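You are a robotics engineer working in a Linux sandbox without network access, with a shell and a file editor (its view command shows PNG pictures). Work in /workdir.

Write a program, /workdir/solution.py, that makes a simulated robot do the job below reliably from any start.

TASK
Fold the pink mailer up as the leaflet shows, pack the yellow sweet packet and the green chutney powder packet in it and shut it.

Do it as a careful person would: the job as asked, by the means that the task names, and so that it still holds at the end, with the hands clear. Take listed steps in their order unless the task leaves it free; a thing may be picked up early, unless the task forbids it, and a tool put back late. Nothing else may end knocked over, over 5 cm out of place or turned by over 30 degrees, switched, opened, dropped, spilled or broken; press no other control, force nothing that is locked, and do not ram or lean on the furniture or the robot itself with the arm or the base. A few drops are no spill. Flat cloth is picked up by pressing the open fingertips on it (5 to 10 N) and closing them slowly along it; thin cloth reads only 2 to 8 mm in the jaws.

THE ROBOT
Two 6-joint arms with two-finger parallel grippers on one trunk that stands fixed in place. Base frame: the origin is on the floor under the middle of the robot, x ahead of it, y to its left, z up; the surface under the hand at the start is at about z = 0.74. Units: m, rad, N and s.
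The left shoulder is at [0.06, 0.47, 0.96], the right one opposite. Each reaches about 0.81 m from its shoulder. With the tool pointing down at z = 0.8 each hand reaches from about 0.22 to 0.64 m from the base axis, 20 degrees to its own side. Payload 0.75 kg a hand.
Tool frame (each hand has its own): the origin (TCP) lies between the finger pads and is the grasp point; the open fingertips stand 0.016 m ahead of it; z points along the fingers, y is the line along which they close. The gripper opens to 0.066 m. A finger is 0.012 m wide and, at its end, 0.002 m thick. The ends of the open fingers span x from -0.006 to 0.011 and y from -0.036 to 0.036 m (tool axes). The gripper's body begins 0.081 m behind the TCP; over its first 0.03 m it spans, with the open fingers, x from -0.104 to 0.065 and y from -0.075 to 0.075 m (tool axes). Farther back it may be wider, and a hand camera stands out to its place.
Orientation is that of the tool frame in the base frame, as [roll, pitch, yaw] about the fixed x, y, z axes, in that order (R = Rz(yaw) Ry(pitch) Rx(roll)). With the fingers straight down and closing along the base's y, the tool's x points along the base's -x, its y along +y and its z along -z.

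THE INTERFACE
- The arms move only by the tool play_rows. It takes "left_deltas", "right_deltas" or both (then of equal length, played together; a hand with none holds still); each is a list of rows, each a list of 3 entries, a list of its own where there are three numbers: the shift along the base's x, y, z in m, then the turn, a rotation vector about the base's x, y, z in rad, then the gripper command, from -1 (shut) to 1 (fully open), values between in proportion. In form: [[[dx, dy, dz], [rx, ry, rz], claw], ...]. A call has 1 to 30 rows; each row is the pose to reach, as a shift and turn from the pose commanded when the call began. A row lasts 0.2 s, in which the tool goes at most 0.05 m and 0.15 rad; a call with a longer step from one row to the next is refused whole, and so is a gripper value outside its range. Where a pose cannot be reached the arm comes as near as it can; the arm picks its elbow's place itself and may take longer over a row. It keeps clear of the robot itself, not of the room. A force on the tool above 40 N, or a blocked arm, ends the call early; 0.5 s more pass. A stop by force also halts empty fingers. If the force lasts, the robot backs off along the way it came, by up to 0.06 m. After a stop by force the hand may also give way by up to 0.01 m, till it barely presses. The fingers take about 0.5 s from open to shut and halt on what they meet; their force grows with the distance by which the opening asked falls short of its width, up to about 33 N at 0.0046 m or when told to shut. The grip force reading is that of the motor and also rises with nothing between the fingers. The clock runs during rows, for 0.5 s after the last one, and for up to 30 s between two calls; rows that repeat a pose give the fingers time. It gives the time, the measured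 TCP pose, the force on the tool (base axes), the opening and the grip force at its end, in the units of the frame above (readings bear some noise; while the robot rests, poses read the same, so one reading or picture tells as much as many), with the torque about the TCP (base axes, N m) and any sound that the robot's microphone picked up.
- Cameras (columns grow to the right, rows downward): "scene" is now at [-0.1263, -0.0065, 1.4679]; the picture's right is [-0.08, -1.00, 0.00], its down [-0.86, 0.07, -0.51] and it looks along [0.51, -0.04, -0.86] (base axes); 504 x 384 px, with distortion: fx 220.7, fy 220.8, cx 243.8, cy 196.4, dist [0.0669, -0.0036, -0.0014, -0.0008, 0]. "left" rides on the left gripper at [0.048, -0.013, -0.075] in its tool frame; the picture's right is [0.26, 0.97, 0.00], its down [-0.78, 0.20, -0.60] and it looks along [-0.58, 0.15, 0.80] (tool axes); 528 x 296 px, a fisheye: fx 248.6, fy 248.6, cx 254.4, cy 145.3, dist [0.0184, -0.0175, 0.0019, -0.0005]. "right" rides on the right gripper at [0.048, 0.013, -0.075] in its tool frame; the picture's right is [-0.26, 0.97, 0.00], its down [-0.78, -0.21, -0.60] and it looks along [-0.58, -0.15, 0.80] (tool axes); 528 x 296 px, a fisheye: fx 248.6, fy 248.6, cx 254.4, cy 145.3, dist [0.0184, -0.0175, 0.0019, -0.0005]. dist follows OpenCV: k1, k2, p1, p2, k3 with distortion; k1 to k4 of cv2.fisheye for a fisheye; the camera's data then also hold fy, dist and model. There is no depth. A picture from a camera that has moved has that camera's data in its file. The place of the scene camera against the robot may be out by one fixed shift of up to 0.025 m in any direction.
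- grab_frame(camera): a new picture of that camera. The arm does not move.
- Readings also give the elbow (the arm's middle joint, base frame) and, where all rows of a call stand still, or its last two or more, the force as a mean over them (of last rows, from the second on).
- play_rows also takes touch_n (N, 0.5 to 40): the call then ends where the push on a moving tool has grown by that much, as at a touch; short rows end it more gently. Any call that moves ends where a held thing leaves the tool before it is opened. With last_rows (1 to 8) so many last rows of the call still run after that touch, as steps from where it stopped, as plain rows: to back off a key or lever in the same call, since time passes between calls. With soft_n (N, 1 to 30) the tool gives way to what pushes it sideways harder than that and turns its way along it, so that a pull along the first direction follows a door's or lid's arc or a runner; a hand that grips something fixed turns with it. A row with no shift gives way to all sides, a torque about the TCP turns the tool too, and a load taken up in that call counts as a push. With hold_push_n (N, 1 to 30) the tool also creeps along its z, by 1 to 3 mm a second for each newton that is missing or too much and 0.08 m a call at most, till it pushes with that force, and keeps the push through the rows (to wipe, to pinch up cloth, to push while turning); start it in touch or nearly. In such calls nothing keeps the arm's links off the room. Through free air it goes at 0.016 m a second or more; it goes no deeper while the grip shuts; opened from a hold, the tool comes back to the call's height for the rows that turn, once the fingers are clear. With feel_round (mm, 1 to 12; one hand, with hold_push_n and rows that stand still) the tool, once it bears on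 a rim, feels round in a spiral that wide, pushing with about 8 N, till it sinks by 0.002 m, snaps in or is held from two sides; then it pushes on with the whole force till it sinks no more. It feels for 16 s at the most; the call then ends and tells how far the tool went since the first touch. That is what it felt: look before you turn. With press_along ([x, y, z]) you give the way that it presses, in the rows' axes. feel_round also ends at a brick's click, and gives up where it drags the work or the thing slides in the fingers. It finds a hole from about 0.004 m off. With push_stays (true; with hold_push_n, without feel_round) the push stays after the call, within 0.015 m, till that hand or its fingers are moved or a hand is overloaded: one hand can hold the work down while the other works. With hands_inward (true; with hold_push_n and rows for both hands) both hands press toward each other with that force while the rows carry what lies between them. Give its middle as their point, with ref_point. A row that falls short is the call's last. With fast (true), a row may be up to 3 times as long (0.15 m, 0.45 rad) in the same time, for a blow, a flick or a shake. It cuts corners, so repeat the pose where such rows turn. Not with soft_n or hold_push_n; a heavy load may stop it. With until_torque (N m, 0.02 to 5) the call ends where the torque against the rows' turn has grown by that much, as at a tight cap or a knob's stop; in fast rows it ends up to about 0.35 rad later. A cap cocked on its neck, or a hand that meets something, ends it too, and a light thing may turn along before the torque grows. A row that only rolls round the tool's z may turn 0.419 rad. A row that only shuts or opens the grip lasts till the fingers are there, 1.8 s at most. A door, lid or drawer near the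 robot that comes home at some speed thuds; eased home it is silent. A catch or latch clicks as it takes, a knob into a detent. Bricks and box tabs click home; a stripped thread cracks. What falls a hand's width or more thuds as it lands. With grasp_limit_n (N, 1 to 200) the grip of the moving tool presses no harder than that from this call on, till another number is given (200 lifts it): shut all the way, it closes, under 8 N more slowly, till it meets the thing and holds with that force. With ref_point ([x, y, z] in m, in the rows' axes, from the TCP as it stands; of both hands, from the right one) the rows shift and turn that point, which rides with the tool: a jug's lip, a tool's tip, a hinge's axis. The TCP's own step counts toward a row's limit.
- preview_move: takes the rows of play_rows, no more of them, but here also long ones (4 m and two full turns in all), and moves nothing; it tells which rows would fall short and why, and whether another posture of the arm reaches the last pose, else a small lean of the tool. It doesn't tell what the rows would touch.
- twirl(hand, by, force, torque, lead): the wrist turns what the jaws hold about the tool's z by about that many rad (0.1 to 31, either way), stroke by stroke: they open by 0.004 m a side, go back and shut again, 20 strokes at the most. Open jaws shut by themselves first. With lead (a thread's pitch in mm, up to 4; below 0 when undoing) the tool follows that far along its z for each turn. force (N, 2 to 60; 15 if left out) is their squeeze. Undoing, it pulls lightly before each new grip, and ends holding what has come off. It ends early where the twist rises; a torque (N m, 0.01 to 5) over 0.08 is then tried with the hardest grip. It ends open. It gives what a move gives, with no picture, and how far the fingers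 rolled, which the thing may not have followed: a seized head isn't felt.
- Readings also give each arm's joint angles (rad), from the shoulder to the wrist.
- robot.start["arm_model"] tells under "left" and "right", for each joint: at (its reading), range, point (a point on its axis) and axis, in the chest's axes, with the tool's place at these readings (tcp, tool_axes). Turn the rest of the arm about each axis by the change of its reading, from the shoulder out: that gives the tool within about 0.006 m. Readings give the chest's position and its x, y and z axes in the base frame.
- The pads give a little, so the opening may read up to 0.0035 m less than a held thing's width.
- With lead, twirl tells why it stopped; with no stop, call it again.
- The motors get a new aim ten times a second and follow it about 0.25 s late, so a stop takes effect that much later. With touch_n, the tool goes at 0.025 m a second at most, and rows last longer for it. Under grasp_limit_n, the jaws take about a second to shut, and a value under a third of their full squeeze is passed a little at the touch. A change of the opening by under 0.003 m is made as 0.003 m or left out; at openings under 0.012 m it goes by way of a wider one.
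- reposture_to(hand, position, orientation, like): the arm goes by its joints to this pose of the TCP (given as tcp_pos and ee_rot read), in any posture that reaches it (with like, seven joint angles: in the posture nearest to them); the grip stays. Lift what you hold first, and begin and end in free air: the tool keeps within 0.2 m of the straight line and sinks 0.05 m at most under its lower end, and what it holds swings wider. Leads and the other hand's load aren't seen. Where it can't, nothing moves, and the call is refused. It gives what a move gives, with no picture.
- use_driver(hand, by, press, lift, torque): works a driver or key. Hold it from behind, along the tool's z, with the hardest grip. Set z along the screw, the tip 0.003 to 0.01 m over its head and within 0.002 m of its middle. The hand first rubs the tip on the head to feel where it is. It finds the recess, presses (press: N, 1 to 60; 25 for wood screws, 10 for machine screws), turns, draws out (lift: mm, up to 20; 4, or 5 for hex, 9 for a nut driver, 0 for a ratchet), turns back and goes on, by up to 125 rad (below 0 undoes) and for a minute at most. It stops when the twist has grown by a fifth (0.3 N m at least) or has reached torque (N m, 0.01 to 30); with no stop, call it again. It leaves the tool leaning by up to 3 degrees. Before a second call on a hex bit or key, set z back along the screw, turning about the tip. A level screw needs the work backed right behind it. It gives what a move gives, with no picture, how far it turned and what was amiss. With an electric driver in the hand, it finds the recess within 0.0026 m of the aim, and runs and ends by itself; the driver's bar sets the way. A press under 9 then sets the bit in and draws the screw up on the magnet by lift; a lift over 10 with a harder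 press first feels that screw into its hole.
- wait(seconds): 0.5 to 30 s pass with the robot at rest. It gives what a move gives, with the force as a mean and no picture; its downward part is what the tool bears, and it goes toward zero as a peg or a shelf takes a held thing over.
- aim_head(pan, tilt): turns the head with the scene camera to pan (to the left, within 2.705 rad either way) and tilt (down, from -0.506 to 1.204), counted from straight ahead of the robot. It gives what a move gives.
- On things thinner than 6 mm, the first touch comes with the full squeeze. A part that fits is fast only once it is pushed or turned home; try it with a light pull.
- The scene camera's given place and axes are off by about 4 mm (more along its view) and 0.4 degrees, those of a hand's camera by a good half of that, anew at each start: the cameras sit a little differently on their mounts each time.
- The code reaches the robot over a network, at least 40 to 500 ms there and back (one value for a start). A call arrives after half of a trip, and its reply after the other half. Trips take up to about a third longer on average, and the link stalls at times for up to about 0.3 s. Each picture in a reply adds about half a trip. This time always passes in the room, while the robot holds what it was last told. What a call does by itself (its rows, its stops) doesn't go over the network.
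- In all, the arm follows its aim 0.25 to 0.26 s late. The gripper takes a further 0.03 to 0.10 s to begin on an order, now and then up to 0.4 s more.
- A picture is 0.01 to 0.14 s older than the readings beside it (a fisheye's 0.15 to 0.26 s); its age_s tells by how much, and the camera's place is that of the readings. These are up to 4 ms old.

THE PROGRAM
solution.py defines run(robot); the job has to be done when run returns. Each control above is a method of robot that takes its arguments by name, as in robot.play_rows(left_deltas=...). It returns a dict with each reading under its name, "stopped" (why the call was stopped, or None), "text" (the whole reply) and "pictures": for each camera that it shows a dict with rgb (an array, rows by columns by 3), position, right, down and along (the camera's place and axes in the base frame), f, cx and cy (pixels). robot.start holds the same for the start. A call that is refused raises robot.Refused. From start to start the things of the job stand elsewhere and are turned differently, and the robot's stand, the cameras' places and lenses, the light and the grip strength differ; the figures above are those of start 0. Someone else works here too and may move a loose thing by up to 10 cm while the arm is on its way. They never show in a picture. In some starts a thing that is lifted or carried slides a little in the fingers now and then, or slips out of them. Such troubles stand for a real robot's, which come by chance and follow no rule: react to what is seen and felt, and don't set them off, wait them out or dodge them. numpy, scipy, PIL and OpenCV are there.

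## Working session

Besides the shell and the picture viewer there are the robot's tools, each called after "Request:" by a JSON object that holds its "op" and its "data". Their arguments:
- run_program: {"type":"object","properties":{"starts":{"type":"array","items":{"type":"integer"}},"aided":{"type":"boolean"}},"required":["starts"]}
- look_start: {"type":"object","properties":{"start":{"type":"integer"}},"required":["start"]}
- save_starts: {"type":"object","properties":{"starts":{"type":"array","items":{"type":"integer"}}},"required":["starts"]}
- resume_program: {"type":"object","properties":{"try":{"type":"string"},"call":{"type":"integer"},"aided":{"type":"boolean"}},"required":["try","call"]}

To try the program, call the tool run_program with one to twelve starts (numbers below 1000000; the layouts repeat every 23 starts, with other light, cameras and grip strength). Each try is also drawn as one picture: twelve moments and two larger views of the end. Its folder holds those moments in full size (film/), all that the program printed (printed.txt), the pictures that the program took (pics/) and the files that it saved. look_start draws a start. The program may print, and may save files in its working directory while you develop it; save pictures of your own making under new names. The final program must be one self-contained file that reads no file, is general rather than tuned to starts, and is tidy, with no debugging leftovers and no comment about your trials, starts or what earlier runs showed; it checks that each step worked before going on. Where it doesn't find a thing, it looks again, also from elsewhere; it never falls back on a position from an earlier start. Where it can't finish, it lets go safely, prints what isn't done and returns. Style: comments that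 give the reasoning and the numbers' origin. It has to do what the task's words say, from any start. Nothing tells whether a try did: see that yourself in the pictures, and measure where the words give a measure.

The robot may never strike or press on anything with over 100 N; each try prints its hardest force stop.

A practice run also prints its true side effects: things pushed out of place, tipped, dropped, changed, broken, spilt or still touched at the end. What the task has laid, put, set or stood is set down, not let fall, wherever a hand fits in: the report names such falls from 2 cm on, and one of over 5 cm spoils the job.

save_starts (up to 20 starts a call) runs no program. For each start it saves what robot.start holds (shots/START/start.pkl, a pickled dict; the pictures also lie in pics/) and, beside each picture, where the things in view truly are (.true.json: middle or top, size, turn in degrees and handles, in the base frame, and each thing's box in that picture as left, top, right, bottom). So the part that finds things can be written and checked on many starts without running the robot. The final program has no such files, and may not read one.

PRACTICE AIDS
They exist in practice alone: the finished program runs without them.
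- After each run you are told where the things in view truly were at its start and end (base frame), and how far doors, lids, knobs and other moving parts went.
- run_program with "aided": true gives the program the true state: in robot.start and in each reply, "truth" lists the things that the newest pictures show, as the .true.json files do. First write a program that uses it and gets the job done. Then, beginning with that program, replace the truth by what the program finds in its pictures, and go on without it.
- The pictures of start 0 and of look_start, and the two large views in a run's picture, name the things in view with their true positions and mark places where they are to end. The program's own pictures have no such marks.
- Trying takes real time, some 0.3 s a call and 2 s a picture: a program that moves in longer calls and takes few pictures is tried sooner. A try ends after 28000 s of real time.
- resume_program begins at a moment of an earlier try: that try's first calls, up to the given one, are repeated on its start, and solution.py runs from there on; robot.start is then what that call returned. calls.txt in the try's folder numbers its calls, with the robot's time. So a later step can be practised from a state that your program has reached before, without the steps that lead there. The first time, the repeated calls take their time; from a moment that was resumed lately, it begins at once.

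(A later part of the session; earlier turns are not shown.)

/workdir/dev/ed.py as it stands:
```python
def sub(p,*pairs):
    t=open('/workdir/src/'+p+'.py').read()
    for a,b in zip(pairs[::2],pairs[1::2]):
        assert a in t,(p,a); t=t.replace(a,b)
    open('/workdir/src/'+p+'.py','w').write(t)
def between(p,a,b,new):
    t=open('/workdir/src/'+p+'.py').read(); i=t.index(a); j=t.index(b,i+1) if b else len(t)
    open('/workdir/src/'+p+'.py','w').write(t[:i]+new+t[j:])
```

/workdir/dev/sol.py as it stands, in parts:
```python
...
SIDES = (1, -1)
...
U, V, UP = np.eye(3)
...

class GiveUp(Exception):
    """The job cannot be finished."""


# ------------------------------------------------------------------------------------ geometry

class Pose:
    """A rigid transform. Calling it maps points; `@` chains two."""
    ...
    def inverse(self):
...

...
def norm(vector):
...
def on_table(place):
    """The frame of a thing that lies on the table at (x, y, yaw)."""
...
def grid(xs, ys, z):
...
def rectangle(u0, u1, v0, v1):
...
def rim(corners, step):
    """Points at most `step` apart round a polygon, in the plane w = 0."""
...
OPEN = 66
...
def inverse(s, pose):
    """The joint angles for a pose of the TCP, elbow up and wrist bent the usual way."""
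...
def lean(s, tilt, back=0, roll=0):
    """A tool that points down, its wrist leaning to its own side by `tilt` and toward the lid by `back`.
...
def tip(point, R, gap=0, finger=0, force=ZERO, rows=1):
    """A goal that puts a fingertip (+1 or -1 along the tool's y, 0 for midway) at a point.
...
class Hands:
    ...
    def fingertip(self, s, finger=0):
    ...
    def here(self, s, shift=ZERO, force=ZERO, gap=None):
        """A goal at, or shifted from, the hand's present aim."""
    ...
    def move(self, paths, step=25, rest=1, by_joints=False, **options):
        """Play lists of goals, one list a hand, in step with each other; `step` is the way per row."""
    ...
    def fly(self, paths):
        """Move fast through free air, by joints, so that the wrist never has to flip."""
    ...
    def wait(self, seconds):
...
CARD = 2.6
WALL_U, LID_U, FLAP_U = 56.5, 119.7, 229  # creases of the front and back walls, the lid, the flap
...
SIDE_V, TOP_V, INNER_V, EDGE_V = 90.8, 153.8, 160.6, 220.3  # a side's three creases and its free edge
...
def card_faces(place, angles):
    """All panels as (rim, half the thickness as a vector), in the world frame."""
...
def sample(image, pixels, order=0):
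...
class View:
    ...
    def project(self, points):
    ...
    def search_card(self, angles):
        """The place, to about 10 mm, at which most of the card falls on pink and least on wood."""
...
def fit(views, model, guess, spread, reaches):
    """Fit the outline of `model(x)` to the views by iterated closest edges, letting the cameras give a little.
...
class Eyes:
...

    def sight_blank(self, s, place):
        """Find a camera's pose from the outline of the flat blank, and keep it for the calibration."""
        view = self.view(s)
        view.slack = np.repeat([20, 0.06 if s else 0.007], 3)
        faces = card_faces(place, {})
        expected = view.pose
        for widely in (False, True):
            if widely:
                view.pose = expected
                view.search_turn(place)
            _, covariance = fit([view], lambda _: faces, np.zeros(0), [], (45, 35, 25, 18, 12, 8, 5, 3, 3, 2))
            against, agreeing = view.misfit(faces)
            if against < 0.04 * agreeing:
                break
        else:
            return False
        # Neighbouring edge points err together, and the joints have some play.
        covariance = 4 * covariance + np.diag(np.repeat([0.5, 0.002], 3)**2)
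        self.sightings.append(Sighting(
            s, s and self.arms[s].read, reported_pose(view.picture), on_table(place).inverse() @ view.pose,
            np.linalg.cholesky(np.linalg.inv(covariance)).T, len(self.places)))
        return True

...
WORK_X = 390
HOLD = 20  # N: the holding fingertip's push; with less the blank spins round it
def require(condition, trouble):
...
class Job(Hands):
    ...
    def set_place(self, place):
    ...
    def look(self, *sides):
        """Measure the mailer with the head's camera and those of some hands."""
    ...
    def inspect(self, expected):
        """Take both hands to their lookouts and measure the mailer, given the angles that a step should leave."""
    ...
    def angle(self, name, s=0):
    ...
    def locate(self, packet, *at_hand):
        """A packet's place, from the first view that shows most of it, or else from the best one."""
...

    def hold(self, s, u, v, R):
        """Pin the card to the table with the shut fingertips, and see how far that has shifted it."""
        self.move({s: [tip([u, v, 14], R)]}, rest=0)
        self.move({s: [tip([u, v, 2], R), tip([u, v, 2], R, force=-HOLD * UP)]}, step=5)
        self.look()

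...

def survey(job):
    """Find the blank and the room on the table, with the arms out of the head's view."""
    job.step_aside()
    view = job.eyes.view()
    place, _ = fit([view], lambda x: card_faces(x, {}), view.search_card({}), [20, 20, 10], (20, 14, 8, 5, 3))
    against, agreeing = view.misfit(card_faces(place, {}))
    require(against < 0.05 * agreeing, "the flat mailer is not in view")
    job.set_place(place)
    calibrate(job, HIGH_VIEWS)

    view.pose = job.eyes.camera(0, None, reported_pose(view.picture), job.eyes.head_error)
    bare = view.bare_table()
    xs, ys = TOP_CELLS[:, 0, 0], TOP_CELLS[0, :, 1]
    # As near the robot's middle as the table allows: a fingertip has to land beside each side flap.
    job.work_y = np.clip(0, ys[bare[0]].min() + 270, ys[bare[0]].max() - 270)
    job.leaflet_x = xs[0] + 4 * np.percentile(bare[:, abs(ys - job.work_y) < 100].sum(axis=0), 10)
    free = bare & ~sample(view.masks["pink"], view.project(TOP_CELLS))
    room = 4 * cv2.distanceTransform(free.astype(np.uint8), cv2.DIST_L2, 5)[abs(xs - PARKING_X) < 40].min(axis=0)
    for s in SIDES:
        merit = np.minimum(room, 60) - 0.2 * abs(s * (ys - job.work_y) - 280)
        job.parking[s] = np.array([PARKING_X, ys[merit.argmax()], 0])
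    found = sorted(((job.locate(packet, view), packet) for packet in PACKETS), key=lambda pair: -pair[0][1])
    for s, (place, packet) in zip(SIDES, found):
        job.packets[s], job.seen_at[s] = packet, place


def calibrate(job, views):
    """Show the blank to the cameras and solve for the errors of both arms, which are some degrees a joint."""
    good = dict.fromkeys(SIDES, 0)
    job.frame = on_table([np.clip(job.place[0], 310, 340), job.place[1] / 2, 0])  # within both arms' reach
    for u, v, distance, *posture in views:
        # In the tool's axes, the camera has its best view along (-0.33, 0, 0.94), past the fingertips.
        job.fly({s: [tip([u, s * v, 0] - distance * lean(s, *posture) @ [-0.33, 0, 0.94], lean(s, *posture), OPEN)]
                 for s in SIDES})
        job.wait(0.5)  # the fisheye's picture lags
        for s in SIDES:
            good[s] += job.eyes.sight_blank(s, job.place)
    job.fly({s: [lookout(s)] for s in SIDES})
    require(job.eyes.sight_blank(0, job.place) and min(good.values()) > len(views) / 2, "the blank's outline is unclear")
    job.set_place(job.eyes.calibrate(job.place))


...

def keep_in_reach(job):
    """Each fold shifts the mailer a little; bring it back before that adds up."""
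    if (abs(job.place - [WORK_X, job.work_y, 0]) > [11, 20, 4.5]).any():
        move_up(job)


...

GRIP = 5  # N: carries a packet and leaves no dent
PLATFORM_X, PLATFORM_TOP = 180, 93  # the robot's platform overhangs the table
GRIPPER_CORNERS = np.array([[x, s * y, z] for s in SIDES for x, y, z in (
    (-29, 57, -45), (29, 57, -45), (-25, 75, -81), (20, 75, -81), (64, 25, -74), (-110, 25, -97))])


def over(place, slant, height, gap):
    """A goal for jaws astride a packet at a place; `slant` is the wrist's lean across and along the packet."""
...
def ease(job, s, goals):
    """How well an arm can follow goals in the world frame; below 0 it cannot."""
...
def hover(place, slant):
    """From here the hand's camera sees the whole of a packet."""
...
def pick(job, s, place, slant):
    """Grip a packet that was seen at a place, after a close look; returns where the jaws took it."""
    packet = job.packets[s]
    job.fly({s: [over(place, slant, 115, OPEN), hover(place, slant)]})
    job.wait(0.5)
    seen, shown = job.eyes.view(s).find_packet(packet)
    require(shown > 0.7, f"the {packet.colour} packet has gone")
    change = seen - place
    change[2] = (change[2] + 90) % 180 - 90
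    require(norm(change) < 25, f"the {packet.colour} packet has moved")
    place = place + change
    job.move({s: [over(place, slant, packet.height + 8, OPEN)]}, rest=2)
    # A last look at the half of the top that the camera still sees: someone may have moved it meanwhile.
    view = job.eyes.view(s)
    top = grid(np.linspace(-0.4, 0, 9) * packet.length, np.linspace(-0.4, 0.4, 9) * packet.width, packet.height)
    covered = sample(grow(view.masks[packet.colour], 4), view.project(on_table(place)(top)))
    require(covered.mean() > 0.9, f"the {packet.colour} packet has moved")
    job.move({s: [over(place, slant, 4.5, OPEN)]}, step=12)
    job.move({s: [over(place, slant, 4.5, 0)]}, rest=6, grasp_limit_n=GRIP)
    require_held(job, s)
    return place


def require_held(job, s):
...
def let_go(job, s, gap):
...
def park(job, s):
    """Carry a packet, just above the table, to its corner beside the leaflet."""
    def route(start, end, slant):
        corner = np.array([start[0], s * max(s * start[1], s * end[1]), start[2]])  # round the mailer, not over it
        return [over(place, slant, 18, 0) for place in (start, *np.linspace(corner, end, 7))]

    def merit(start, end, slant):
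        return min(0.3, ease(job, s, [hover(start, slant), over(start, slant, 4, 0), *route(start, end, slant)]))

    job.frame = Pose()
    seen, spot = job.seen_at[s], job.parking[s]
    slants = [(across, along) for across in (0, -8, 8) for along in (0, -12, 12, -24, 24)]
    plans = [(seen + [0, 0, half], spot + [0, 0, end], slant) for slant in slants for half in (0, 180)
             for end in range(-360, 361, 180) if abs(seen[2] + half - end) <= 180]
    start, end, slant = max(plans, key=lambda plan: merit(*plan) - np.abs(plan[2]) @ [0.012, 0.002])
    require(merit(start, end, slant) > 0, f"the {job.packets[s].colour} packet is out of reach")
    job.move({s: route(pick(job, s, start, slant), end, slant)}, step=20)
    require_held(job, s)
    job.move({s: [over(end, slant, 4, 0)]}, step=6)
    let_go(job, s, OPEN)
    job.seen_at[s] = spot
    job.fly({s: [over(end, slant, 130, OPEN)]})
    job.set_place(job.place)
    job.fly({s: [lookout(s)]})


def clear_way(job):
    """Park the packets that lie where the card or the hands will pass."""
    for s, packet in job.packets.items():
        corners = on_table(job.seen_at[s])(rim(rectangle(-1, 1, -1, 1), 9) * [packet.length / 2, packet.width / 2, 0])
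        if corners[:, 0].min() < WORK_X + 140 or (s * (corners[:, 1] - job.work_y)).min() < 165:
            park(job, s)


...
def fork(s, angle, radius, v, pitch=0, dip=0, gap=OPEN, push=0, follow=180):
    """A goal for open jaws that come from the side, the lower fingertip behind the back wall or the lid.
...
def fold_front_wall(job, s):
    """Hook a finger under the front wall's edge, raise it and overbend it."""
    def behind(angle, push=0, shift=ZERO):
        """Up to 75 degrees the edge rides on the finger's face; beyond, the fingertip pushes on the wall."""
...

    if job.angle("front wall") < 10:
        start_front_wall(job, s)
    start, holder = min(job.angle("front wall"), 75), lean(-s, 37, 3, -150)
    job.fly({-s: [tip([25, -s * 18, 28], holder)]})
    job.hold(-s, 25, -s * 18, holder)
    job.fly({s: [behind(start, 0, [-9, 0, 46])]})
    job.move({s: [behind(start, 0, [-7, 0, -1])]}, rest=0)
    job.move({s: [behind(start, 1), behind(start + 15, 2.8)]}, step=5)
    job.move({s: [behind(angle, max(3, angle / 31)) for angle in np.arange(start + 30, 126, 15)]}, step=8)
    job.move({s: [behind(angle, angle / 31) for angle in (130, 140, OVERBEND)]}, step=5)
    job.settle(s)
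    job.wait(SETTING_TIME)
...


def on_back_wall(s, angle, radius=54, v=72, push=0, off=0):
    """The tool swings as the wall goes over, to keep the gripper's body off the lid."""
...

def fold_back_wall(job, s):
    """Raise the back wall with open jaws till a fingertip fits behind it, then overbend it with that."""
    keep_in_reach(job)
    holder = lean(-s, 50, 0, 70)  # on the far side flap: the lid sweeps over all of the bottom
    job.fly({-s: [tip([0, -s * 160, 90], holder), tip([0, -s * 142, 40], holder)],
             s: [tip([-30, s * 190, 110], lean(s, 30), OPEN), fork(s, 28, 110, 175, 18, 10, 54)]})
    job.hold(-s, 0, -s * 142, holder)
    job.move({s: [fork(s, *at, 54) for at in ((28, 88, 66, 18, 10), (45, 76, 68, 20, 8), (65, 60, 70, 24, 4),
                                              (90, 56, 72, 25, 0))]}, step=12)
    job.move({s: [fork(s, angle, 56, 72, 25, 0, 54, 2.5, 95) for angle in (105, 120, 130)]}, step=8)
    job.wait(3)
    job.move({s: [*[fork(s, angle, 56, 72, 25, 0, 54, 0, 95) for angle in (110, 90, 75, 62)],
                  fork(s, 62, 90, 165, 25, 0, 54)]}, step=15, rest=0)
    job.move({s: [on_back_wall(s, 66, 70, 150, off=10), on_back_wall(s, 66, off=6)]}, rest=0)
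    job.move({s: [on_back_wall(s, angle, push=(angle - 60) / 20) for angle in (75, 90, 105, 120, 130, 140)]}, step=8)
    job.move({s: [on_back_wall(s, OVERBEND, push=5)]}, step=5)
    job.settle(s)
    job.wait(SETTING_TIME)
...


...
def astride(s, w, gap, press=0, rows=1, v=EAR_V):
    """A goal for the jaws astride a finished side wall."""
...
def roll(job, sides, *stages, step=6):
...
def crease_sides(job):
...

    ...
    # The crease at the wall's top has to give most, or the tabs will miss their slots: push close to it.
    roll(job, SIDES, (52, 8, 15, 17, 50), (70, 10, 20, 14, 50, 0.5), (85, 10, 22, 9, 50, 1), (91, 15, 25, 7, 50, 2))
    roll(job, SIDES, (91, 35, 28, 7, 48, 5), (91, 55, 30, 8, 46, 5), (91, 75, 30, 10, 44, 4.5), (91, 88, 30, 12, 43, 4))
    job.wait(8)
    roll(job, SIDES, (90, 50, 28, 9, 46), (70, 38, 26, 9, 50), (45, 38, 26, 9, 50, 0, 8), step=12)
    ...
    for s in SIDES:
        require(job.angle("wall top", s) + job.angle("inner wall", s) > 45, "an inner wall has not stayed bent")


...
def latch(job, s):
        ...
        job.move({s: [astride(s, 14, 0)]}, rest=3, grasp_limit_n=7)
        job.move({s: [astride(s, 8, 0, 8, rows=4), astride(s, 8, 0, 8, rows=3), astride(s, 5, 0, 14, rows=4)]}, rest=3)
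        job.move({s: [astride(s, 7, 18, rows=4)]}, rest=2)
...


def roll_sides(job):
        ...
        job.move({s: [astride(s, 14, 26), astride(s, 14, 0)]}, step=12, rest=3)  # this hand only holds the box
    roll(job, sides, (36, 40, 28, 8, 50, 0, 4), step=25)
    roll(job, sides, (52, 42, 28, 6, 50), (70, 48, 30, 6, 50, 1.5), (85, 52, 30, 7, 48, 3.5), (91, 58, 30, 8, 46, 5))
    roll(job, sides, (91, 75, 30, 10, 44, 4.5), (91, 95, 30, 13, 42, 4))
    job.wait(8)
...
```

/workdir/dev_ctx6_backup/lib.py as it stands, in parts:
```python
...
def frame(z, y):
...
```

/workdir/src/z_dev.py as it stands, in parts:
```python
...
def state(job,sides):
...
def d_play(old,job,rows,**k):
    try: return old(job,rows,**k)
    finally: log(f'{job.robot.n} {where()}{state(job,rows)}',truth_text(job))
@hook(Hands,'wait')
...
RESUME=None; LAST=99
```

```bash
cd /workdir && python3 - <<'E'
import sys; sys.path.insert(0,'dev')
from ed import *
sub('f_job',"def hold(self, s, u, v, R):","def hold(self, s, u, v, R, push=HOLD):",
 "tip([u, v, 2], R, force=-HOLD * UP)]}, step=5)","tip([u, v, 2], R, force=-push * UP)]}, step=5)")
sub('i_body',"    job.hold(-s, 25, -s * 18, holder)\n","    job.hold(-s, 25, -s * 18, holder, push=13)  # the bent ear will jack the blank up against this hand\n",
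"""    job.move({s: [behind(angle, max(3, angle / 31)) for angle in np.arange(start + 30, 126, 15)]}, step=8)
""","""    job.move({s: [behind(angle, max(3, angle / 31)) for angle in np.arange(start + 30, 126, 15)],
              -s: [job.here(-s, force=-13 * UP - 1.5 * U)]}, step=8)
""",
"""    if job.angle("front wall") < 10:
""","""    keep_in_reach(job)
    if job.angle("front wall") < 10:
""",
"""    roll(job, SIDES, (52, 8, 15, 17, 50), (70, 10, 20, 14, 50, 0.5), (85, 10, 22, 9, 50, 1), (91, 15, 25, 7, 50, 2))
    roll(job, SIDES, (91, 35, 28, 7, 48, 5), (91, 55, 30, 8, 46, 5), (91, 75, 30, 10, 44, 4.5), (91, 88, 30, 12, 43, 4))
""","""    roll(job, SIDES, (52, 8, 15, 19, 50), (70, 10, 15, 17, 50, 0.5), (85, 12, 15, 14, 50, 1), (91, 18, 15, 12, 50, 2))
    roll(job, SIDES, (91, 35, 15, 12, 48, 4), (91, 55, 18, 12, 46, 4.2), (91, 72, 25, 12, 44, 4.2))
""")
sub('z_dev',"{state(job,rows)}","{state(job,[s for s in SIDES if s in rows or job.arms[s].force.any()])}")
E
cat > src/zz.py <<'E'
LAST=5; RESUME=['059']
E
./mk2 z_dev zz
```

```text
(no output)
```

Request:
{"op": "resume_program", "data": {"try": "059_start14", "call": 127, "aided": true}}

```text
start 14: the program ran to its end; ended at 292 s after 38 calls; force stops 0; side effects: none; picture: runs/060_start14/film.png
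truly, at the start (base frame, m): pink mailer middle [0.258, -0.065, 0.741], turned -91.0 degrees; yellow sweet packet middle [0.482, 0.192, 0.751], turned -113.0 degrees; pink mailer inside top [0.262, -0.065, 0.743], turned -91.0 degrees; green chutney powder packet middle [0.477, -0.303, 0.749], turned -134.0 degrees; pink mailer left back ear middle [0.346, 0.046, 0.741], turned to 0.0 degrees (shut 90.0, open 0.0); pink mailer left outer wall middle [0.26, 0.057, 0.741], turned to -0.0 degrees (shut 90.0, open 0.0); pink mailer left wall top middle [0.26, 0.092, 0.741], turned to 0.0 degrees (shut 90.0, open 0.0); pink mailer left lid wing middle [0.434, 0.035, 0.741], turned to 0.0 degrees (shut 90.0, open 0.0); pink mailer left inner wall middle [0.261, 0.126, 0.741], turned to 0.0 degrees (shut 90.0, open 0.0); pink mailer back wall middle [0.346, -0.066, 0.741], turned to -0.0 degrees (shut 90.0, open 0.0); pink mailer right back ear middle [0.344, -0.179, 0.741], turned to 0.0 degrees (shut 90.0, open 0.0); pink mailer right wall top middle [0.256, -0.223, 0.741], turned to 0.0 degrees (shut 90.0, open 0.0); pink mailer right inner wall middle [0.256, -0.257, 0.741], turned to 0.0 degrees (shut 90.0, open 0.0); pink mailer lid middle [0.433, -0.067, 0.741], turned to -0.0 degrees (shut 90.0, open 0.0); pink mailer right outer wall middle [0.257, -0.188, 0.741], turned to -0.0 degrees (shut 90.0, open 0.0); pink mailer left front ear middle [0.173, 0.048, 0.741], turned to -0.0 degrees (shut 90.0, open 0.0)
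truly, at the end (base frame, m): pink mailer middle [0.393, 0.0, 0.742], turned -88.0 degrees; yellow sweet packet middle [0.594, 0.282, 0.751], turned 0.0 degrees; pink mailer inside top [0.397, 0.0, 0.743], turned -88.0 degrees; green chutney powder packet middle [0.596, -0.278, 0.749], turned -180.0 degrees; pink mailer left inner wall middle [0.388, 0.191, 0.742], turned to -0.0 degrees (shut 90.0, open 0.0); pink mailer right inner wall middle [0.398, -0.192, 0.742], turned to -0.0 degrees (shut 90.0, open 0.0); pink mailer left wall top middle [0.389, 0.157, 0.742], turned to 0.6 degrees (shut 90.0, open 0.0); pink mailer right wall top middle [0.397, -0.158, 0.742], turned to 0.8 degrees (shut 90.0, open 0.0); pink mailer right front ear middle [0.328, -0.113, 0.771], turned to -22.3 degrees (shut 90.0, open 0.0); pink mailer left front ear middle [0.322, 0.109, 0.771], turned to -22.3 degrees (shut 90.0, open 0.0); pink mailer left outer wall middle [0.39, 0.122, 0.742], turned to 0.0 degrees (shut 90.0, open 0.0); pink mailer right outer wall middle [0.396, -0.123, 0.742], turned to 0.0 degrees (shut 90.0, open 0.0); pink mailer left back ear middle [0.471, 0.114, 0.759], turned to 0.0 degrees (shut 90.0, open 0.0); pink mailer right back ear middle [0.477, -0.111, 0.759], turned to 0.0 degrees (shut 90.0, open 0.0); pink mailer left lid wing middle [0.54, 0.106, 0.814], turned to 13.5 degrees (shut 90.0, open 0.0); pink mailer right lid wing middle [0.549, -0.099, 0.81], turned to 0.1 degrees (shut 90.0, open 0.0)
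truly, parts that move: pink mailer left back ear turns from 90 (shut) to 0 (open) degrees: 0 at the start, 0 to 0 on the way, 0 at the end; pink mailer left outer wall turns from 90 (shut) to 0 (open) degrees: -0 at the start, -0.1 to 1.4 on the way, 0 at the end; pink mailer left wall top turns from 90 (shut) to 0 (open) degrees: 0 at the start, 0 to 0.6 on the way, 0.6 at the end; pink mailer left lid wing turns from 90 (shut) to 0 (open) degrees: 0 at the start, 0 to 32.1 on the way, 13.5 at the end; pink mailer left inner wall turns from 90 (shut) to 0 (open) degrees: 0 at the start, 0 to 0 on the way, -0 at the end; pink mailer back wall turns from 90 (shut) to 0 (open) degrees: -0 at the start, -0 to 79.8 on the way, 35.5 at the end; pink mailer right back ear turns from 90 (shut) to 0 (open) degrees: 0 at the start, 0 to 0 on the way, 0 at the end; pink mailer right wall top turns from 90 (shut) to 0 (open) degrees: 0 at the start, 0 to 4 on the way, 0.8 at the end
paused at 6 165
```

```bash
cd /workdir && sed -n 7,42p runs/060_start14/log.txt | cut -c1-170; cat > src/zz.py <<'E'
LAST=12; RESUME=['059']
E
./mk2 z_dev zz
```

```text
133 scoop:8 L(-41,12,3) e(1,-1,1) F24 g0 R(-82,-111,23) e(0,0,0) F1 g66 
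134 scoop:10 L(-41,12,3) e(1,-2,1) F23 g0 R(-81,-111,7) e(1,0,2) F9 g66 
135 scoop:16 L(-41,12,3) e(1,-1,1) F27 g0 R(-81,-112,6) e(1,-1,2) F11 g53 
136 scoop:19 L(-41,12,3) e(1,-2,1) F28 g0 R(-81,-104,34) e(1,-1,0) F10 g54 rfe=33
137 scoop:22 L(-41,12,3) e(1,-2,1) F22 g0 R(-80,-109,32) e(2,1,1) F3 g52 rfe=12
138 start_front_wall:11 L(-41,12,3) e(1,-2,1) F22 g0 R(-101,-130,31) e(0,-2,-1) F2 g64 
139 start_front_wall:13 L(-41,12,3) e(1,-2,1) F21 g0 R(-101,-80,29) e(0,-1,-3) F3 g64 rfe=22
140 start_front_wall:14 L(-41,11,3) e(2,-2,1) F22 g0 R(-79,-82,52) e(0,-3,-0) F5 g65 rfe=29 fw=29
141 wait 4 
142 start_front_wall:17 L(-41,11,3) e(2,-2,1) F23 g0 R(-99,-135,33) e(-1,0,-2) F4 g64 rfe=14 fw=14 M=(391,-7,0)
143 start_front_wall:18 L(-44,15,26) e(-2,1,-1) F3 g0 R(-96,-130,87) e(0,1,0) F2 g64 M=(386,-2,-0)
144 fold_front_wall:13 L(28,20,30) e(3,2,2) F4 g0 l=-1
145 hold:2 L(28,20,15) e(3,2,1) F3 g0 
146 hold:3 L(28,19,3) e(3,1,1) F17 g0 
147 LOOK (386.1,-2.0,0.0) err(-0.1,-0.1,0.3) bw35 l-2 f-0 lw12 rw3 lbe0 rbe-1 fw12 rfe15 lfe2 mis 245/6530 0.2s 
148 fold_front_wall:15 L(32,15,3) e(3,1,1) F18 g0 R(-103,-38,54) e(-1,0,1) F3 g49 
149 fold_front_wall:16 L(32,15,3) e(3,1,1) F17 g0 R(-98,-38,8) e(1,0,1) F1 g49 
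150 fold_front_wall:17 L(32,15,3) e(4,1,1) F16 g0 R(-86,-39,20) e(0,-1,-3) F6 g50 fw=25
151 fold_front_wall:18 L(34,15,5) e(6,1,3) F19 g0 R(-15,-38,54) e(6,0,5) F9 g22 low=1 bw=36 rwt=4 row=-5 rfe=13 fw=118 M=(390,-4,1) tilt=1
152 fold_front_wall:20 L(34,15,3) e(5,1,1) F15 g0 R(7,-41,34) e(6,-3,6) F15 g22 low=0 rwt=1 row=0 lfe=-24 rfe=-24 fw=146 M=(390,-3,1)
153 settle:14 L(34,15,3) e(5,1,1) F16 g0 R(8,-41,31) e(8,-3,4) F14 g22 lfe=-34 rfe=-34 fw=149
154 settle:14 L(33,15,3) e(5,1,1) F17 g0 R(9,-40,29) e(9,-2,1) F14 g21 lfe=-47 rfe=-47 fw=152
155 settle:14 L(33,15,3) e(5,1,1) F17 g0 R(4,-40,27) e(4,-2,-0) F6 g21 fw=151
156 settle:14 L(33,15,3) e(5,1,1) F16 g0 R(0,-39,27) e(0,-1,-1) F6 g22 lfe=-41 rfe=-41 fw=149
157 wait 11 lfe=-39 rfe=-39 fw=148
158 fold_front_wall:23 L(33,15,3) e(5,1,1) F16 g0 R(-57,-38,98) e(-2,0,1) F1 g29 lfe=-22 rfe=-22 fw=87
159 fold_front_wall:25 L(33,16,78) e(5,2,1) F2 g0 
161 inspect:3 L(-11,215,149) e(-1,0,-1) F4 g66 R(-9,-216,150) e(1,-1,-0) F3 g66 
165 LOOK (390.1,-2.8,1.5) err(-0.1,0.1,0.1) bw35 l-1 f0 lw14 rw0 lbe0 rbe-0 fw87 rfe-23 lfe-23 mis 17/23310 1607/24643 355/6384 1.8s 
== 6 fold the back wall @165 t=291
PRINT paused at 6 165
```

Request:
{"op": "resume_program", "data": {"try": "059_start9", "call": 293, "aided": true}}

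```text
start 9: the program ran to its end; ended at 822 s after 53 calls; force stops 0; side effects: none; picture: runs/061_start9/film.png
truly, at the start (base frame, m): pink mailer middle [0.254, 0.083, 0.741], turned -98.0 degrees; yellow sweet packet middle [0.389, 0.328, 0.751], turned 18.0 degrees; pink mailer inside top [0.258, 0.083, 0.743], turned -98.0 degrees; green chutney powder packet middle [0.392, -0.147, 0.749], turned 76.0 degrees; pink mailer left inner wall middle [0.282, 0.273, 0.741], turned to 0.0 degrees (shut 90.0, open 0.0); pink mailer right back ear middle [0.323, -0.041, 0.741], turned to 0.0 degrees (shut 90.0, open 0.0); pink mailer right outer wall middle [0.236, -0.038, 0.741], turned to -0.0 degrees (shut 90.0, open 0.0); pink mailer left wall top middle [0.277, 0.239, 0.741], turned to 0.0 degrees (shut 90.0, open 0.0); pink mailer left back ear middle [0.356, 0.182, 0.741], turned to 0.0 degrees (shut 90.0, open 0.0); pink mailer right wall top middle [0.231, -0.072, 0.741], turned to 0.0 degrees (shut 90.0, open 0.0); pink mailer back wall middle [0.341, 0.07, 0.741], turned to -0.0 degrees (shut 90.0, open 0.0); pink mailer left lid wing middle [0.442, 0.159, 0.741], turned to 0.0 degrees (shut 90.0, open 0.0); pink mailer right inner wall middle [0.226, -0.106, 0.741], turned to 0.0 degrees (shut 90.0, open 0.0); pink mailer left outer wall middle [0.272, 0.205, 0.741], turned to -0.0 degrees (shut 90.0, open 0.0); pink mailer right lid wing middle [0.412, -0.044, 0.741], turned to 0.0 degrees (shut 90.0, open 0.0); pink mailer right front ear middle [0.152, -0.015, 0.741], turned to -0.0 degrees (shut 90.0, open 0.0)
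truly, at the end (base frame, m): pink mailer middle [0.4, 0.003, 0.741], turned -90.0 degrees; yellow sweet packet middle [0.594, 0.376, 0.751], turned -180.0 degrees; pink mailer inside top [0.404, 0.003, 0.743], turned -90.0 degrees; green chutney powder packet middle [0.592, -0.223, 0.749], turned -180.0 degrees; pink mailer right lid wing middle [0.458, -0.1, 0.86], turned to 0.1 degrees (shut 90.0, open 0.0); pink mailer left lid wing middle [0.453, 0.106, 0.86], turned to 10.1 degrees (shut 90.0, open 0.0); pink mailer right wall top middle [0.4, -0.085, 0.804], turned to 93.4 degrees (shut 90.0, open 0.0); pink mailer left wall top middle [0.399, 0.091, 0.805], turned to 88.0 degrees (shut 90.0, open 0.0); pink mailer right outer wall middle [0.4, -0.088, 0.773], turned to 89.6 degrees (shut 90.0, open 0.0); pink mailer left outer wall middle [0.399, 0.094, 0.773], turned to 89.6 degrees (shut 90.0, open 0.0); pink mailer right front ear middle [0.369, -0.085, 0.772], turned to 89.5 degrees (shut 90.0, open 0.0); pink mailer right inner wall middle [0.4, -0.081, 0.773], turned to 86.0 degrees (shut 90.0, open 0.0); pink mailer left inner wall middle [0.399, 0.087, 0.774], turned to 91.4 degrees (shut 90.0, open 0.0); pink mailer tuck flap middle [0.459, 0.003, 0.942], turned to 0.0 degrees (shut 90.0, open 0.0); pink mailer lid middle [0.458, 0.003, 0.859], turned to -0.3 degrees (shut 90.0, open 0.0); pink mailer front wall middle [0.343, 0.002, 0.773], turned to 89.5 degrees (shut 90.0, open 0.0)
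truly, parts that move: pink mailer left inner wall turns from 90 (shut) to 0 (open) degrees: 0 at the start, 0 to 109.4 on the way, 91.4 at the end; pink mailer right back ear turns from 90 (shut) to 0 (open) degrees: 0 at the start, -53.9 to 151.6 on the way, 89.5 at the end; pink mailer right outer wall turns from 90 (shut) to 0 (open) degrees: -0 at the start, -0.1 to 90.6 on the way, 89.6 at the end; pink mailer left wall top turns from 90 (shut) to 0 (open) degrees: 0 at the start, 0 to 98.9 on the way, 88 at the end; pink mailer left back ear turns from 90 (shut) to 0 (open) degrees: 0 at the start, -51.8 to 148.4 on the way, 89.5 at the end; pink mailer right wall top turns from 90 (shut) to 0 (open) degrees: 0 at the start, 0 to 99.3 on the way, 93.4 at the end; pink mailer back wall turns from 90 (shut) to 0 (open) degrees: -0 at the start, -0 to 154.7 on the way, 89.1 at the end; pink mailer left lid wing turns from 90 (shut) to 0 (open) degrees: 0 at the start, 0 to 34.1 on the way, 10.1 at the end
paused at 13 346
```

```bash
cd /workdir && cat runs/061_start9/log.txt | cut -c1-200; grep "mis [0-9]*/[0-9]* [0-9]\{3,\}" runs/059*/log.txt | sed 's/LOOK.*mis//' | cut -c6-80 | head -30
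```

```text
  >> taken
== 11 crease the sides @293 t=692
294 crease_sides:5 L(4,242,103) e(0,2,-2) F2 g49 R(3,-239,106) e(-1,2,1) F1 g49 liw=1 rbe=90 row=50 lwt=8 lbe=88 rwt=13 bw=76 lw=10 riw=3 low=50 rfe=94 lfe=90 fw=91 M=(392,5,1) Y=(592,375,180,11,0) G=
295 crease_sides:6 L(3,177,40) e(-1,1,-2) F3 g49 R(1,-175,41) e(-3,1,-1) F3 g49 
296 crease_sides:8 L(4,99,62) e(0,2,-1) F5 g49 R(2,-97,62) e(-2,0,-1) F7 g49 liw=6 rbe=92 row=90 lwt=16 lbe=91 rwt=26 riw=8 low=90
297 crease_sides:9 L(5,88,51) e(1,0,2) F9 g48 R(4,-88,50) e(0,1,1) F10 g48 liw=12 rbe=101 row=91 lwt=69 lbe=99 rwt=71 riw=23 rfe=97 lfe=92
298 wait 8 liw=10 lwt=75 lbe=101 rwt=72 lfe=90
299 crease_sides:11 L(5,159,46) e(1,1,1) F2 g47 R(4,-156,48) e(0,2,3) F2 g47 liw=2 rbe=91 row=51 lwt=42 lbe=88 rwt=41 riw=10 low=51 rfe=94
300 crease_sides:12 L(4,243,103) e(0,2,-2) F3 g47 R(6,-241,106) e(2,0,1) F4 g47 
301 inspect:3 L(-10,215,150) e(0,0,-0) F2 g65 R(-10,-215,150) e(0,0,-0) F2 g65 
305 LOOK (392.5,5.0,1.0) err(0.8,0.5,-0.0) bw78 l0 f1 lw11 rw1 lbe94/88 rbe97/91 fw90 rfe94 lfe94/90 row52 rwt45/41 riw7/10 low51 lwt31/42 liw17/2 mis 6/20622 22/20236 36/4025 0.3s 
== 12 roll the sides in @305 t=722
306 right_back_wall:5 L(85,174,50) e(0,-1,1) F4 g0 R(-5,-10,132) e(-2,-2,-3) F6 g0 bw=78 fw=90
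307 hold:2 R(-4,-7,16) e(-1,1,2) F1 g0 
308 hold:3 R(-3,-8,2) e(0,0,0) F20 g0 
309 LOOK (391.1,5.5,1.1) err(-0.5,1.0,0.0) bw76 l4/-0 f1 lw12 rw0 lbe93/88 rbe97/91 fw90 rfe94 lfe94/90 row52 rwt50/41 riw-1/10 low51 lwt37/42 liw12/2 mis 42/2871 0.2s 
310 right_back_wall:7 L(78,72,50) e(-3,0,-0) F5 g0 R(-2,-9,2) e(0,0,0) F20 g0 
311 right_back_wall:8 L(60,73,56) e(-1,1,1) F7 g0 R(-2,-9,2) e(0,0,0) F21 g0 bw=90 lw=5 l=-1
312 settle:14 L(61,72,56) e(0,0,1) F3 g0 R(-2,-9,2) e(0,0,0) F20 g0 bw=89 lw=6
313 right_back_wall:10 L(0,199,70) e(0,-1,0) F3 g0 R(-2,-9,2) e(0,0,0) F20 g0 bw=88 lw=9
314 right_back_wall:11 R(-39,-140,152) e(1,0,2) F4 g0 M=(392,4,1)
315 inspect:3 L(-11,214,149) e(-1,-1,-1) F2 g66 R(-8,-216,152) e(2,-1,2) F4 g66 
319 LOOK (391.7,3.4,1.1) err(0.0,-0.1,0.1) bw87 l0 f0 lw10 rw1 lbe97/88 rbe91 fw90 rfe94 lfe94/90 row54 rwt59/41 riw-11/10 low51 lwt37/42 liw9/2 mis 7/18390 41/18560 97/3749 0.3s 
320 roll_sides:5 L(4,241,105) e(0,0,1) F1 g48 R(5,-241,104) e(1,0,-1) F2 g49 
321 roll_sides:8 L(3,162,35) e(-1,0,-0) F3 g48 R(4,-162,35) e(0,0,-1) F3 g49 
322 roll_sides:9 L(5,98,49) e(1,5,-3) F10 g48 R(6,-99,49) e(2,-7,-3) F13 g49 rbe=93 row=90 lwt=72 lbe=90 rwt=80 lw=10 low=90 M=(393,3,1)
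323 roll_sides:10 L(10,87,53) e(6,5,5) F17 g28 R(12,-87,49) e(8,-5,2) F8 g28 rbe=92 lwt=99 rwt=99 riw=20 M=(398,0,1)
324 wait 8 rbe=90 rfe=92
325 roll_sides:13 L(6,77,18) e(2,-1,3) F4 g32 R(7,-83,16) e(3,-5,1) F4 g32 liw=60 riw=60 rfe=91 M=(402,0,-0)
326 roll_sides:14 L(5,76,18) e(1,-4,6) F12 g25 R(6,-80,16) e(2,0,4) F5 g28 liw=64 lwt=97 lbe=89 riw=61 low=89 rfe=90 M=(401,1,-1)
327 roll_sides:15 L(5,86,19) e(1,-2,5) F2 g9 R(6,-86,18) e(2,1,4) F4 g9 liw=109 lwt=71 lbe=90 rwt=71 bw=87 riw=109 low=90 M=(401,4,-1)
328 latch:4 L(5,86,19) e(1,-2,5) F3 g9 liw=108 lwt=72
329 latch:5 L(6,86,18) e(2,-2,13) F36 g9 liw=105 lwt=75 M=(401,3,-1)
330 latch:6 L(7,87,15) e(3,0,8) F1 g18 liw=99 lwt=80 rwt=72 riw=108 M=(400,3,0)
331 latch:10 L(7,88,16) e(3,0,2) F4 g18 rwt=73 riw=107 M=(400,4,0) tilt=1
  >> heard: click, click
332 latch:4 L(4,87,16) e(0,0,2) F3 g9 lwt=81 M=(398,5,1)
333 latch:5 L(6,87,5) e(2,0,-0) F16 g9 fw=89 M=(398,5,0)
334 latch:6 L(7,88,9) e(3,1,2) F3 g18 liw=98 lwt=82 rwt=75 bw=88 riw=105 M=(399,5,0)
335 latch:4 R(5,-86,17) e(1,1,3) F3 g9 M=(399,4,0)
  >> heard: click, click
336 latch:5 R(4,-87,6) e(0,0,1) F17 g9 rwt=80 bw=89 riw=100 M=(398,3,0)
337 latch:6 R(4,-89,7) e(0,-1,-0) F3 g18 riw=99
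338 roll_sides:26 L(4,84,73) e(0,-1,2) F1 g0 R(5,-84,72) e(1,0,1) F2 g0 
339 roll_sides:29 L(3,84,68) e(-1,0,2) F21 g0 liw=93 lwt=87
340 roll_sides:29 L(3,84,68) e(-1,0,2) F19 g0 R(5,-84,69) e(1,1,3) F19 g0 rwt=95 riw=86
341 roll_sides:30 L(-30,129,131) e(0,-1,1) F3 g0 R(-29,-129,131) e(1,1,1) F3 g0 liw=91 lwt=88 rwt=93
342 inspect:3 L(-10,216,150) e(0,1,0) F4 g66 R(-10,-216,151) e(0,-1,1) F4 g66 
346 LOOK (397.9,2.9,0.3) err(0.3,0.3,-0.2) bw89 l-0 f1 lw10 rw0 lbe97/90 rbe91 fw89 rfe94/90 lfe94/90 row88 rwt80/93 riw90/86 low88 lwt81/88 liw90 mis 2/15758 27/15641 91/3230 0.3s fw=90 l=0
== 13 pack the left packet @346 t=821
PRINT paused at 13 346
059_start0/log.txt:364  253/14949 130/13055 514/3183 1.7s 
059_start0/log.txt:384  116/13042 107/14197 517/2930 1.7s 
059_start10/log.txt:353  192/14795 120/12577 826/5003 1.5s 
059_start10/log.txt:363  190/14790 115/13478 815/5008 1.6s 
059_start14/log.txt:116  49/25258 1487/27182 359/7519 1.6s 
059_start14/log.txt:127  37/26004 1491/27610 332/7438 1.6s 
059_start14/log.txt:162  578/24944 1850/23030 256/5973 3.6s 
059_start14/log.txt:183  923/25266 3699/23359 363/5946 2.0s 
059_start14/log.txt:221  14/22896 1712/24478 260/6251 1.5s 
059_start14/log.txt:232  7/22642 1644/24861 327/6377 1.5s 
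059_start14/log.txt:243  10/22796 1576/25046 317/6384 1.8s 
059_start14/log.txt:430  208/14966 109/13499 215/3536 1.6s 
059_start19/log.txt:394  321/13832 109/13476 345/2938 1.4s 
059_start19/log.txt:414  178/12757 110/13808 345/2672 1.6s 
059_start2/log.txt:126  41/25721 936/26598 323/8252 1.9s 
059_start2/log.txt:164  53/23020 1057/24215 337/7186 1.5s 
059_start2/log.txt:380  273/14146 102/13958 276/4145 1.6s 
```

```bash
cd /workdir && python3 - <<'E'
import sys; sys.path.insert(0,'dev')
from ed import *
# ---- body
sub('i_body','job.angle("inner wall", s) > 45,','job.angle("inner wall", s) > 30,',
"""    roll(job, sides, (36, 40, 28, 8, 50, 0, 4), step=25)
    roll(job, sides, (52, 42, 28, 6, 50), (70, 48, 30, 6, 50, 1.5), (85, 52, 30, 7, 48, 3.5), (91, 58, 30, 8, 46, 5))
""","""    roll(job, sides, (36, 40, 22, 10, 50, 0, 4), step=25)
    roll(job, sides, (52, 42, 22, 9, 50), (70, 47, 24, 9, 50, 1.5), (85, 51, 26, 9, 48, 3), (91, 58, 28, 9, 46, 4.5))
""",
"astride(s, 5, 0, 14, rows=4)","astride(s, 6, 0, 13, rows=4)")
between('i_body','def fold_back_wall','    job.move({s: [on_back_wall(s, 66, 70, 150, off=10)','''def fold_back_wall(job, s):
    """Raise the back wall with open jaws till a fingertip fits behind it, then overbend it with that."""
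    def forking(angle, push=0):
        stages = (88, 76, 60, 56), (66, 68, 70, 72), (18, 20, 24, 25), (10, 8, 4, 0)
        return fork(s, angle, *[np.interp(angle, (28, 45, 65, 90), values) for values in stages], 54, push, 95)

    keep_in_reach(job)
    start = np.clip(job.angle("back wall") - 12, 28, 62)
    holder = lean(-s, 50, 0, 70)  # on the far side flap: the lid sweeps over all of the bottom
    job.fly({-s: [tip([0, -s * 160, 90], holder), tip([0, -s * 142, 40], holder)],
             s: [tip([-30, s * 190, 110], lean(s, 30), OPEN), fork(s, start, 110, 175, 18, 10, 54)]})
    job.hold(-s, 0, -s * 142, holder, push=17)
    job.move({s: [forking(max(angle, start)) for angle in (28, 45, 65, 90)]}, step=12)
    job.move({s: [forking(angle, 2.5) for angle in (105, 120, 130)]}, step=8)
    job.wait(3)
    job.move({s: [*map(forking, (110, 90, 75, 62)), fork(s, 62, 90, 165, 25, 0, 54)]}, step=15, rest=0)
''')
# ---- geo
sub('a_geo','''class GiveUp(Exception):
    """The job cannot be finished."""


''','')
# ---- eyes
sub('e_eyes','''    def sight_blank(''','''    def forget_unsolved(self):
        self.sightings = [seen for seen in self.sightings if seen.place < len(self.places)]

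    def sight_blank(''')
sub('g_setup','''    place, _ = fit([view], lambda x: card_faces(x, {}), view.search_card({}), [20, 20, 10], (20, 14, 8, 5, 3))
''','''    place = fit_blank(view, view.search_card({}))
''','''def survey(job):''','''def fit_blank(view, guess):
    return fit([view], lambda place: card_faces(place, {}), guess, [20, 20, 10], (20, 14, 8, 5, 3))[0]


def survey(job):''',
'''    good = dict.fromkeys(SIDES, 0)
''','''    good, before = dict.fromkeys(SIDES, 0), fit_blank(job.eyes.view(), job.place)
    job.eyes.forget_unsolved()
''',
'''    require(job.eyes.sight_blank(0, job.place) and min(good.values()) > len(views) / 2, "the blank's outline is unclear")
''','''    require(norm(fit_blank(job.eyes.view(), before) - before) < 5, "the mailer has been moved")
    require(job.eyes.sight_blank(0, job.place) and min(good.values()) > len(views) / 2, "the outline is unclear")
''')
# ---- packets
between('h_packets','def clear_way',None,'''def put_down(job, s):
    """Set down a packet that a setback has left in the jaws; beside the box, if it is over it."""
    u, v, w = job.fingertip(s)
    if job.latched and abs(u) < 130 and s * v < 200:
        job.move({s: [job.here(s, (90 - w) * UP), job.here(s, (90 - w) * UP + (s * 220 - v) * V)]}, step=15)
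    job.move({s: [job.here(s, (6 - job.fingertip(s)[2]) * UP)]}, step=12)
    let_go(job, s, OPEN)


def outline(job, s):
    """A packet's corners in the world frame."""
    packet = job.packets[s]
    return on_table(job.seen_at[s])(rim(rectangle(-1, 1, -1, 1), 9) * [packet.length / 2, packet.width / 2, 0])


def clear_way(job):
    """Park the packets that lie where the card or the hands will pass."""
    for s in job.packets:
        xs, ys, _ = outline(job, s).T
        if xs.min() < WORK_X + 140 or (s * (ys - job.work_y)).min() < 165:
            park(job, s)


def seat_in_jaws(job, s):
    """How far toward the lid a held packet sits from the jaws' middle; the hand's camera sees its near end."""
    packet, view = job.packets[s], job.eyes.view(s)
    us = np.arange(-90, -10)
    top = job.frame(job.fingertip(s) + grid(us, np.arange(-12, 13, 3), packet.height - GRIP_HEIGHT))
    ends = us[sample(view.masks[packet.colour], view.project(top)).argmax(axis=0)]
    return np.median(ends) + packet.length / 2


def fetch(job, s):
    """Pick a packet up and carry it round the lid's wing and over the side wall, as low as it can go."""
    def handiness(place):
        return ease(job, s, [hover(place, BOX_SLANT), over(place, BOX_SLANT, GRIP_HEIGHT, 0)])

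    def best_grip():
        return max((job.seen_at[s] + [0, 0, half] for half in (0, 180)), key=handiness)

    if handiness(best_grip()) < 0:
        park(job, s)
    job.frame = Pose()
    job.move({s: [over(pick(job, s, best_grip(), BOX_SLANT), BOX_SLANT, 40, 0)]}, step=15)
    require_held(job, s)
    job.set_place(job.place)
    way = (min(160, job.fingertip(s)[0]), 245, 40), (-25, 235, 50), (-25, 170, 85)
    job.fly({s: [over([u, s * v, 0], BOX_SLANT, w, 0) for u, v, w in way]})
    require_held(job, s)
    job.look()
    job.move({s: [over([0, s * LANE_V, 0], BOX_SLANT, 85, 0)]})


def grip_in_box(job, s):
    """Lift a packet that lies in the box, but not where it should."""
    u, v, _ = job.frame.inverse()(outline(job, s)).mean(axis=0)
    place, gap = [u, v, (job.seen_at[s][2] - job.place[2] + 90) % 180 - 90], job.packets[s].width + 8
    require(abs(place[2]) < 25 and abs(v) + gap / 2 < 78, "the fingers do not fit round the packet")
    job.move({s: [over([-15, s * 150, 0], BOX_SLANT, 120, gap), over(place, BOX_SLANT, 85, gap)]})
    job.move({s: [over(place, BOX_SLANT, CARD + GRIP_HEIGHT, gap)]}, step=10)
    job.move({s: [over(place, BOX_SLANT, CARD + GRIP_HEIGHT, 0)]}, rest=6, grasp_limit_n=GRIP)
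    job.move({s: [over([0, s * LANE_V, 0], BOX_SLANT, 16, 0)]}, step=6)


def lay_in(job, s):
    """Lower the held packet midway between the front and back walls, and leave it close to the back one."""
    require_held(job, s)
    packet, seat = job.packets[s], seat_in_jaws(job, s)
    require(abs(seat) < 15, f"the {packet.colour} packet has slid in the jaws")
    way = (0, job.fingertip(s)[2] - 4), (0, 12), (6, 10), (6, CARD + GRIP_HEIGHT - 0.5)
    job.move({s: [over([u - seat, s * LANE_V, 0], BOX_SLANT, w, 0) for u, w in way]}, step=12)
    let_go(job, s, packet.width + 4)
    job.move({s: [over([-5, s * LANE_V, 0], BOX_SLANT, 90, packet.width + 4),
                  over([-15, s * 150, 0], BOX_SLANT, 120, OPEN)]}, step=20, rest=0)


def stowed(job, s):
    """Whether a packet lies in the box and leaves room for the flap, and for the other packet if that is to come."""
    us, vs, _ = job.frame.inverse()(outline(job, s)).T
    inside = abs(us.mean()) < 20 and abs(vs.mean()) < 60
    return inside and us.min() > 2 * CARD - WALL_U and (len(job.packets) == 1 or (s * vs).min() > -8)


def pack(job, s):
    """Lay a packet in its half of the box."""
    if not stowed(job, s):
        u, v, _ = job.frame.inverse()(outline(job, s)).mean(axis=0)
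        if abs(u) < WALL_U and abs(v) < SIDE_V:
            grip_in_box(job, s)
        else:
            fetch(job, s)
        lay_in(job, s)
        job.locate(s, job.inspect({}))
        require(stowed(job, s), f"the {job.packets[s].colour} packet does not lie in its place")
    del job.packets[s]


''')
sub('h_packets','''GRIP = 5  # N: carries a packet and leaves no dent
''','''GRIP = 5  # N: carries a packet and leaves no dent
GRIP_HEIGHT = 4.5  # of the fingertips above a packet's foot
BOX_SLANT = (0, -15)  # in the box the wrist leans toward the robot, to keep its camera off the upright lid
LANE_V = 29  # a packet's middle in the box: as far out as the fingers' taper allows
''','over(place, slant, 4.5, OPEN)','over(place, slant, GRIP_HEIGHT, OPEN)','over(place, slant, 4.5, 0)','over(place, slant, GRIP_HEIGHT, 0)',
'(0, -12, 12, -24, 24)','(0, -12, 12, -24, 24, -36)')
E
cat dev/vw.py
```

```text
import sys,pickle; sys.path.insert(0,'/workdir/dev')
from sol import *
def load(run):
    out=[]
    with open(f'/workdir/runs/{run}/views.pkl','rb') as f:
        while True:
            try: out.append(pickle.load(f))
            except EOFError: return out
def mk(d):
    pic={**d['pic'],'rgb':cv2.imdecode(d['pic']['rgb'],1)}
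    return View(pic,Pose(*d['pose']),(1,0.004) if d['s'] else (1,0.0005))
def show(v,faces=None,mask=False,scale=1):
    im=v.picture['rgb'].copy()
    if mask:
        im=(im*0.3).astype(np.uint8)
        for k,c in dict(pink=(255,100,255),wood=(160,120,60),yellow=(255,255,0),green=(0,255,0)).items(): im[v.masks[k]]=c
    im=cv2.resize(im,None,fx=scale,fy=scale,interpolation=cv2.INTER_CUBIC)
    if faces:
        for r in v.draw(faces)[1]: cv2.polylines(im,[np.round(8*((r+.5)*scale-.5)).astype(np.int32)],True,(0,0,255),1,cv2.LINE_AA,3)
    return im
def sheet(ims,cols,name='/workdir/v/s.png'):
    h=max(i.shape[0] for i in ims); w=max(i.shape[1] for i in ims); S=np.zeros((h*((len(ims)+cols-1)//cols),w*cols,3),np.uint8)
    for k,i in enumerate(ims): S[k//cols*h:k//cols*h+i.shape[0],k%cols*w:k%cols*w+i.shape[1]]=i
    cv2.imwrite(name,S[...,::-1])
ab=lambda n:''.join(w[0] for w in n.split())
```

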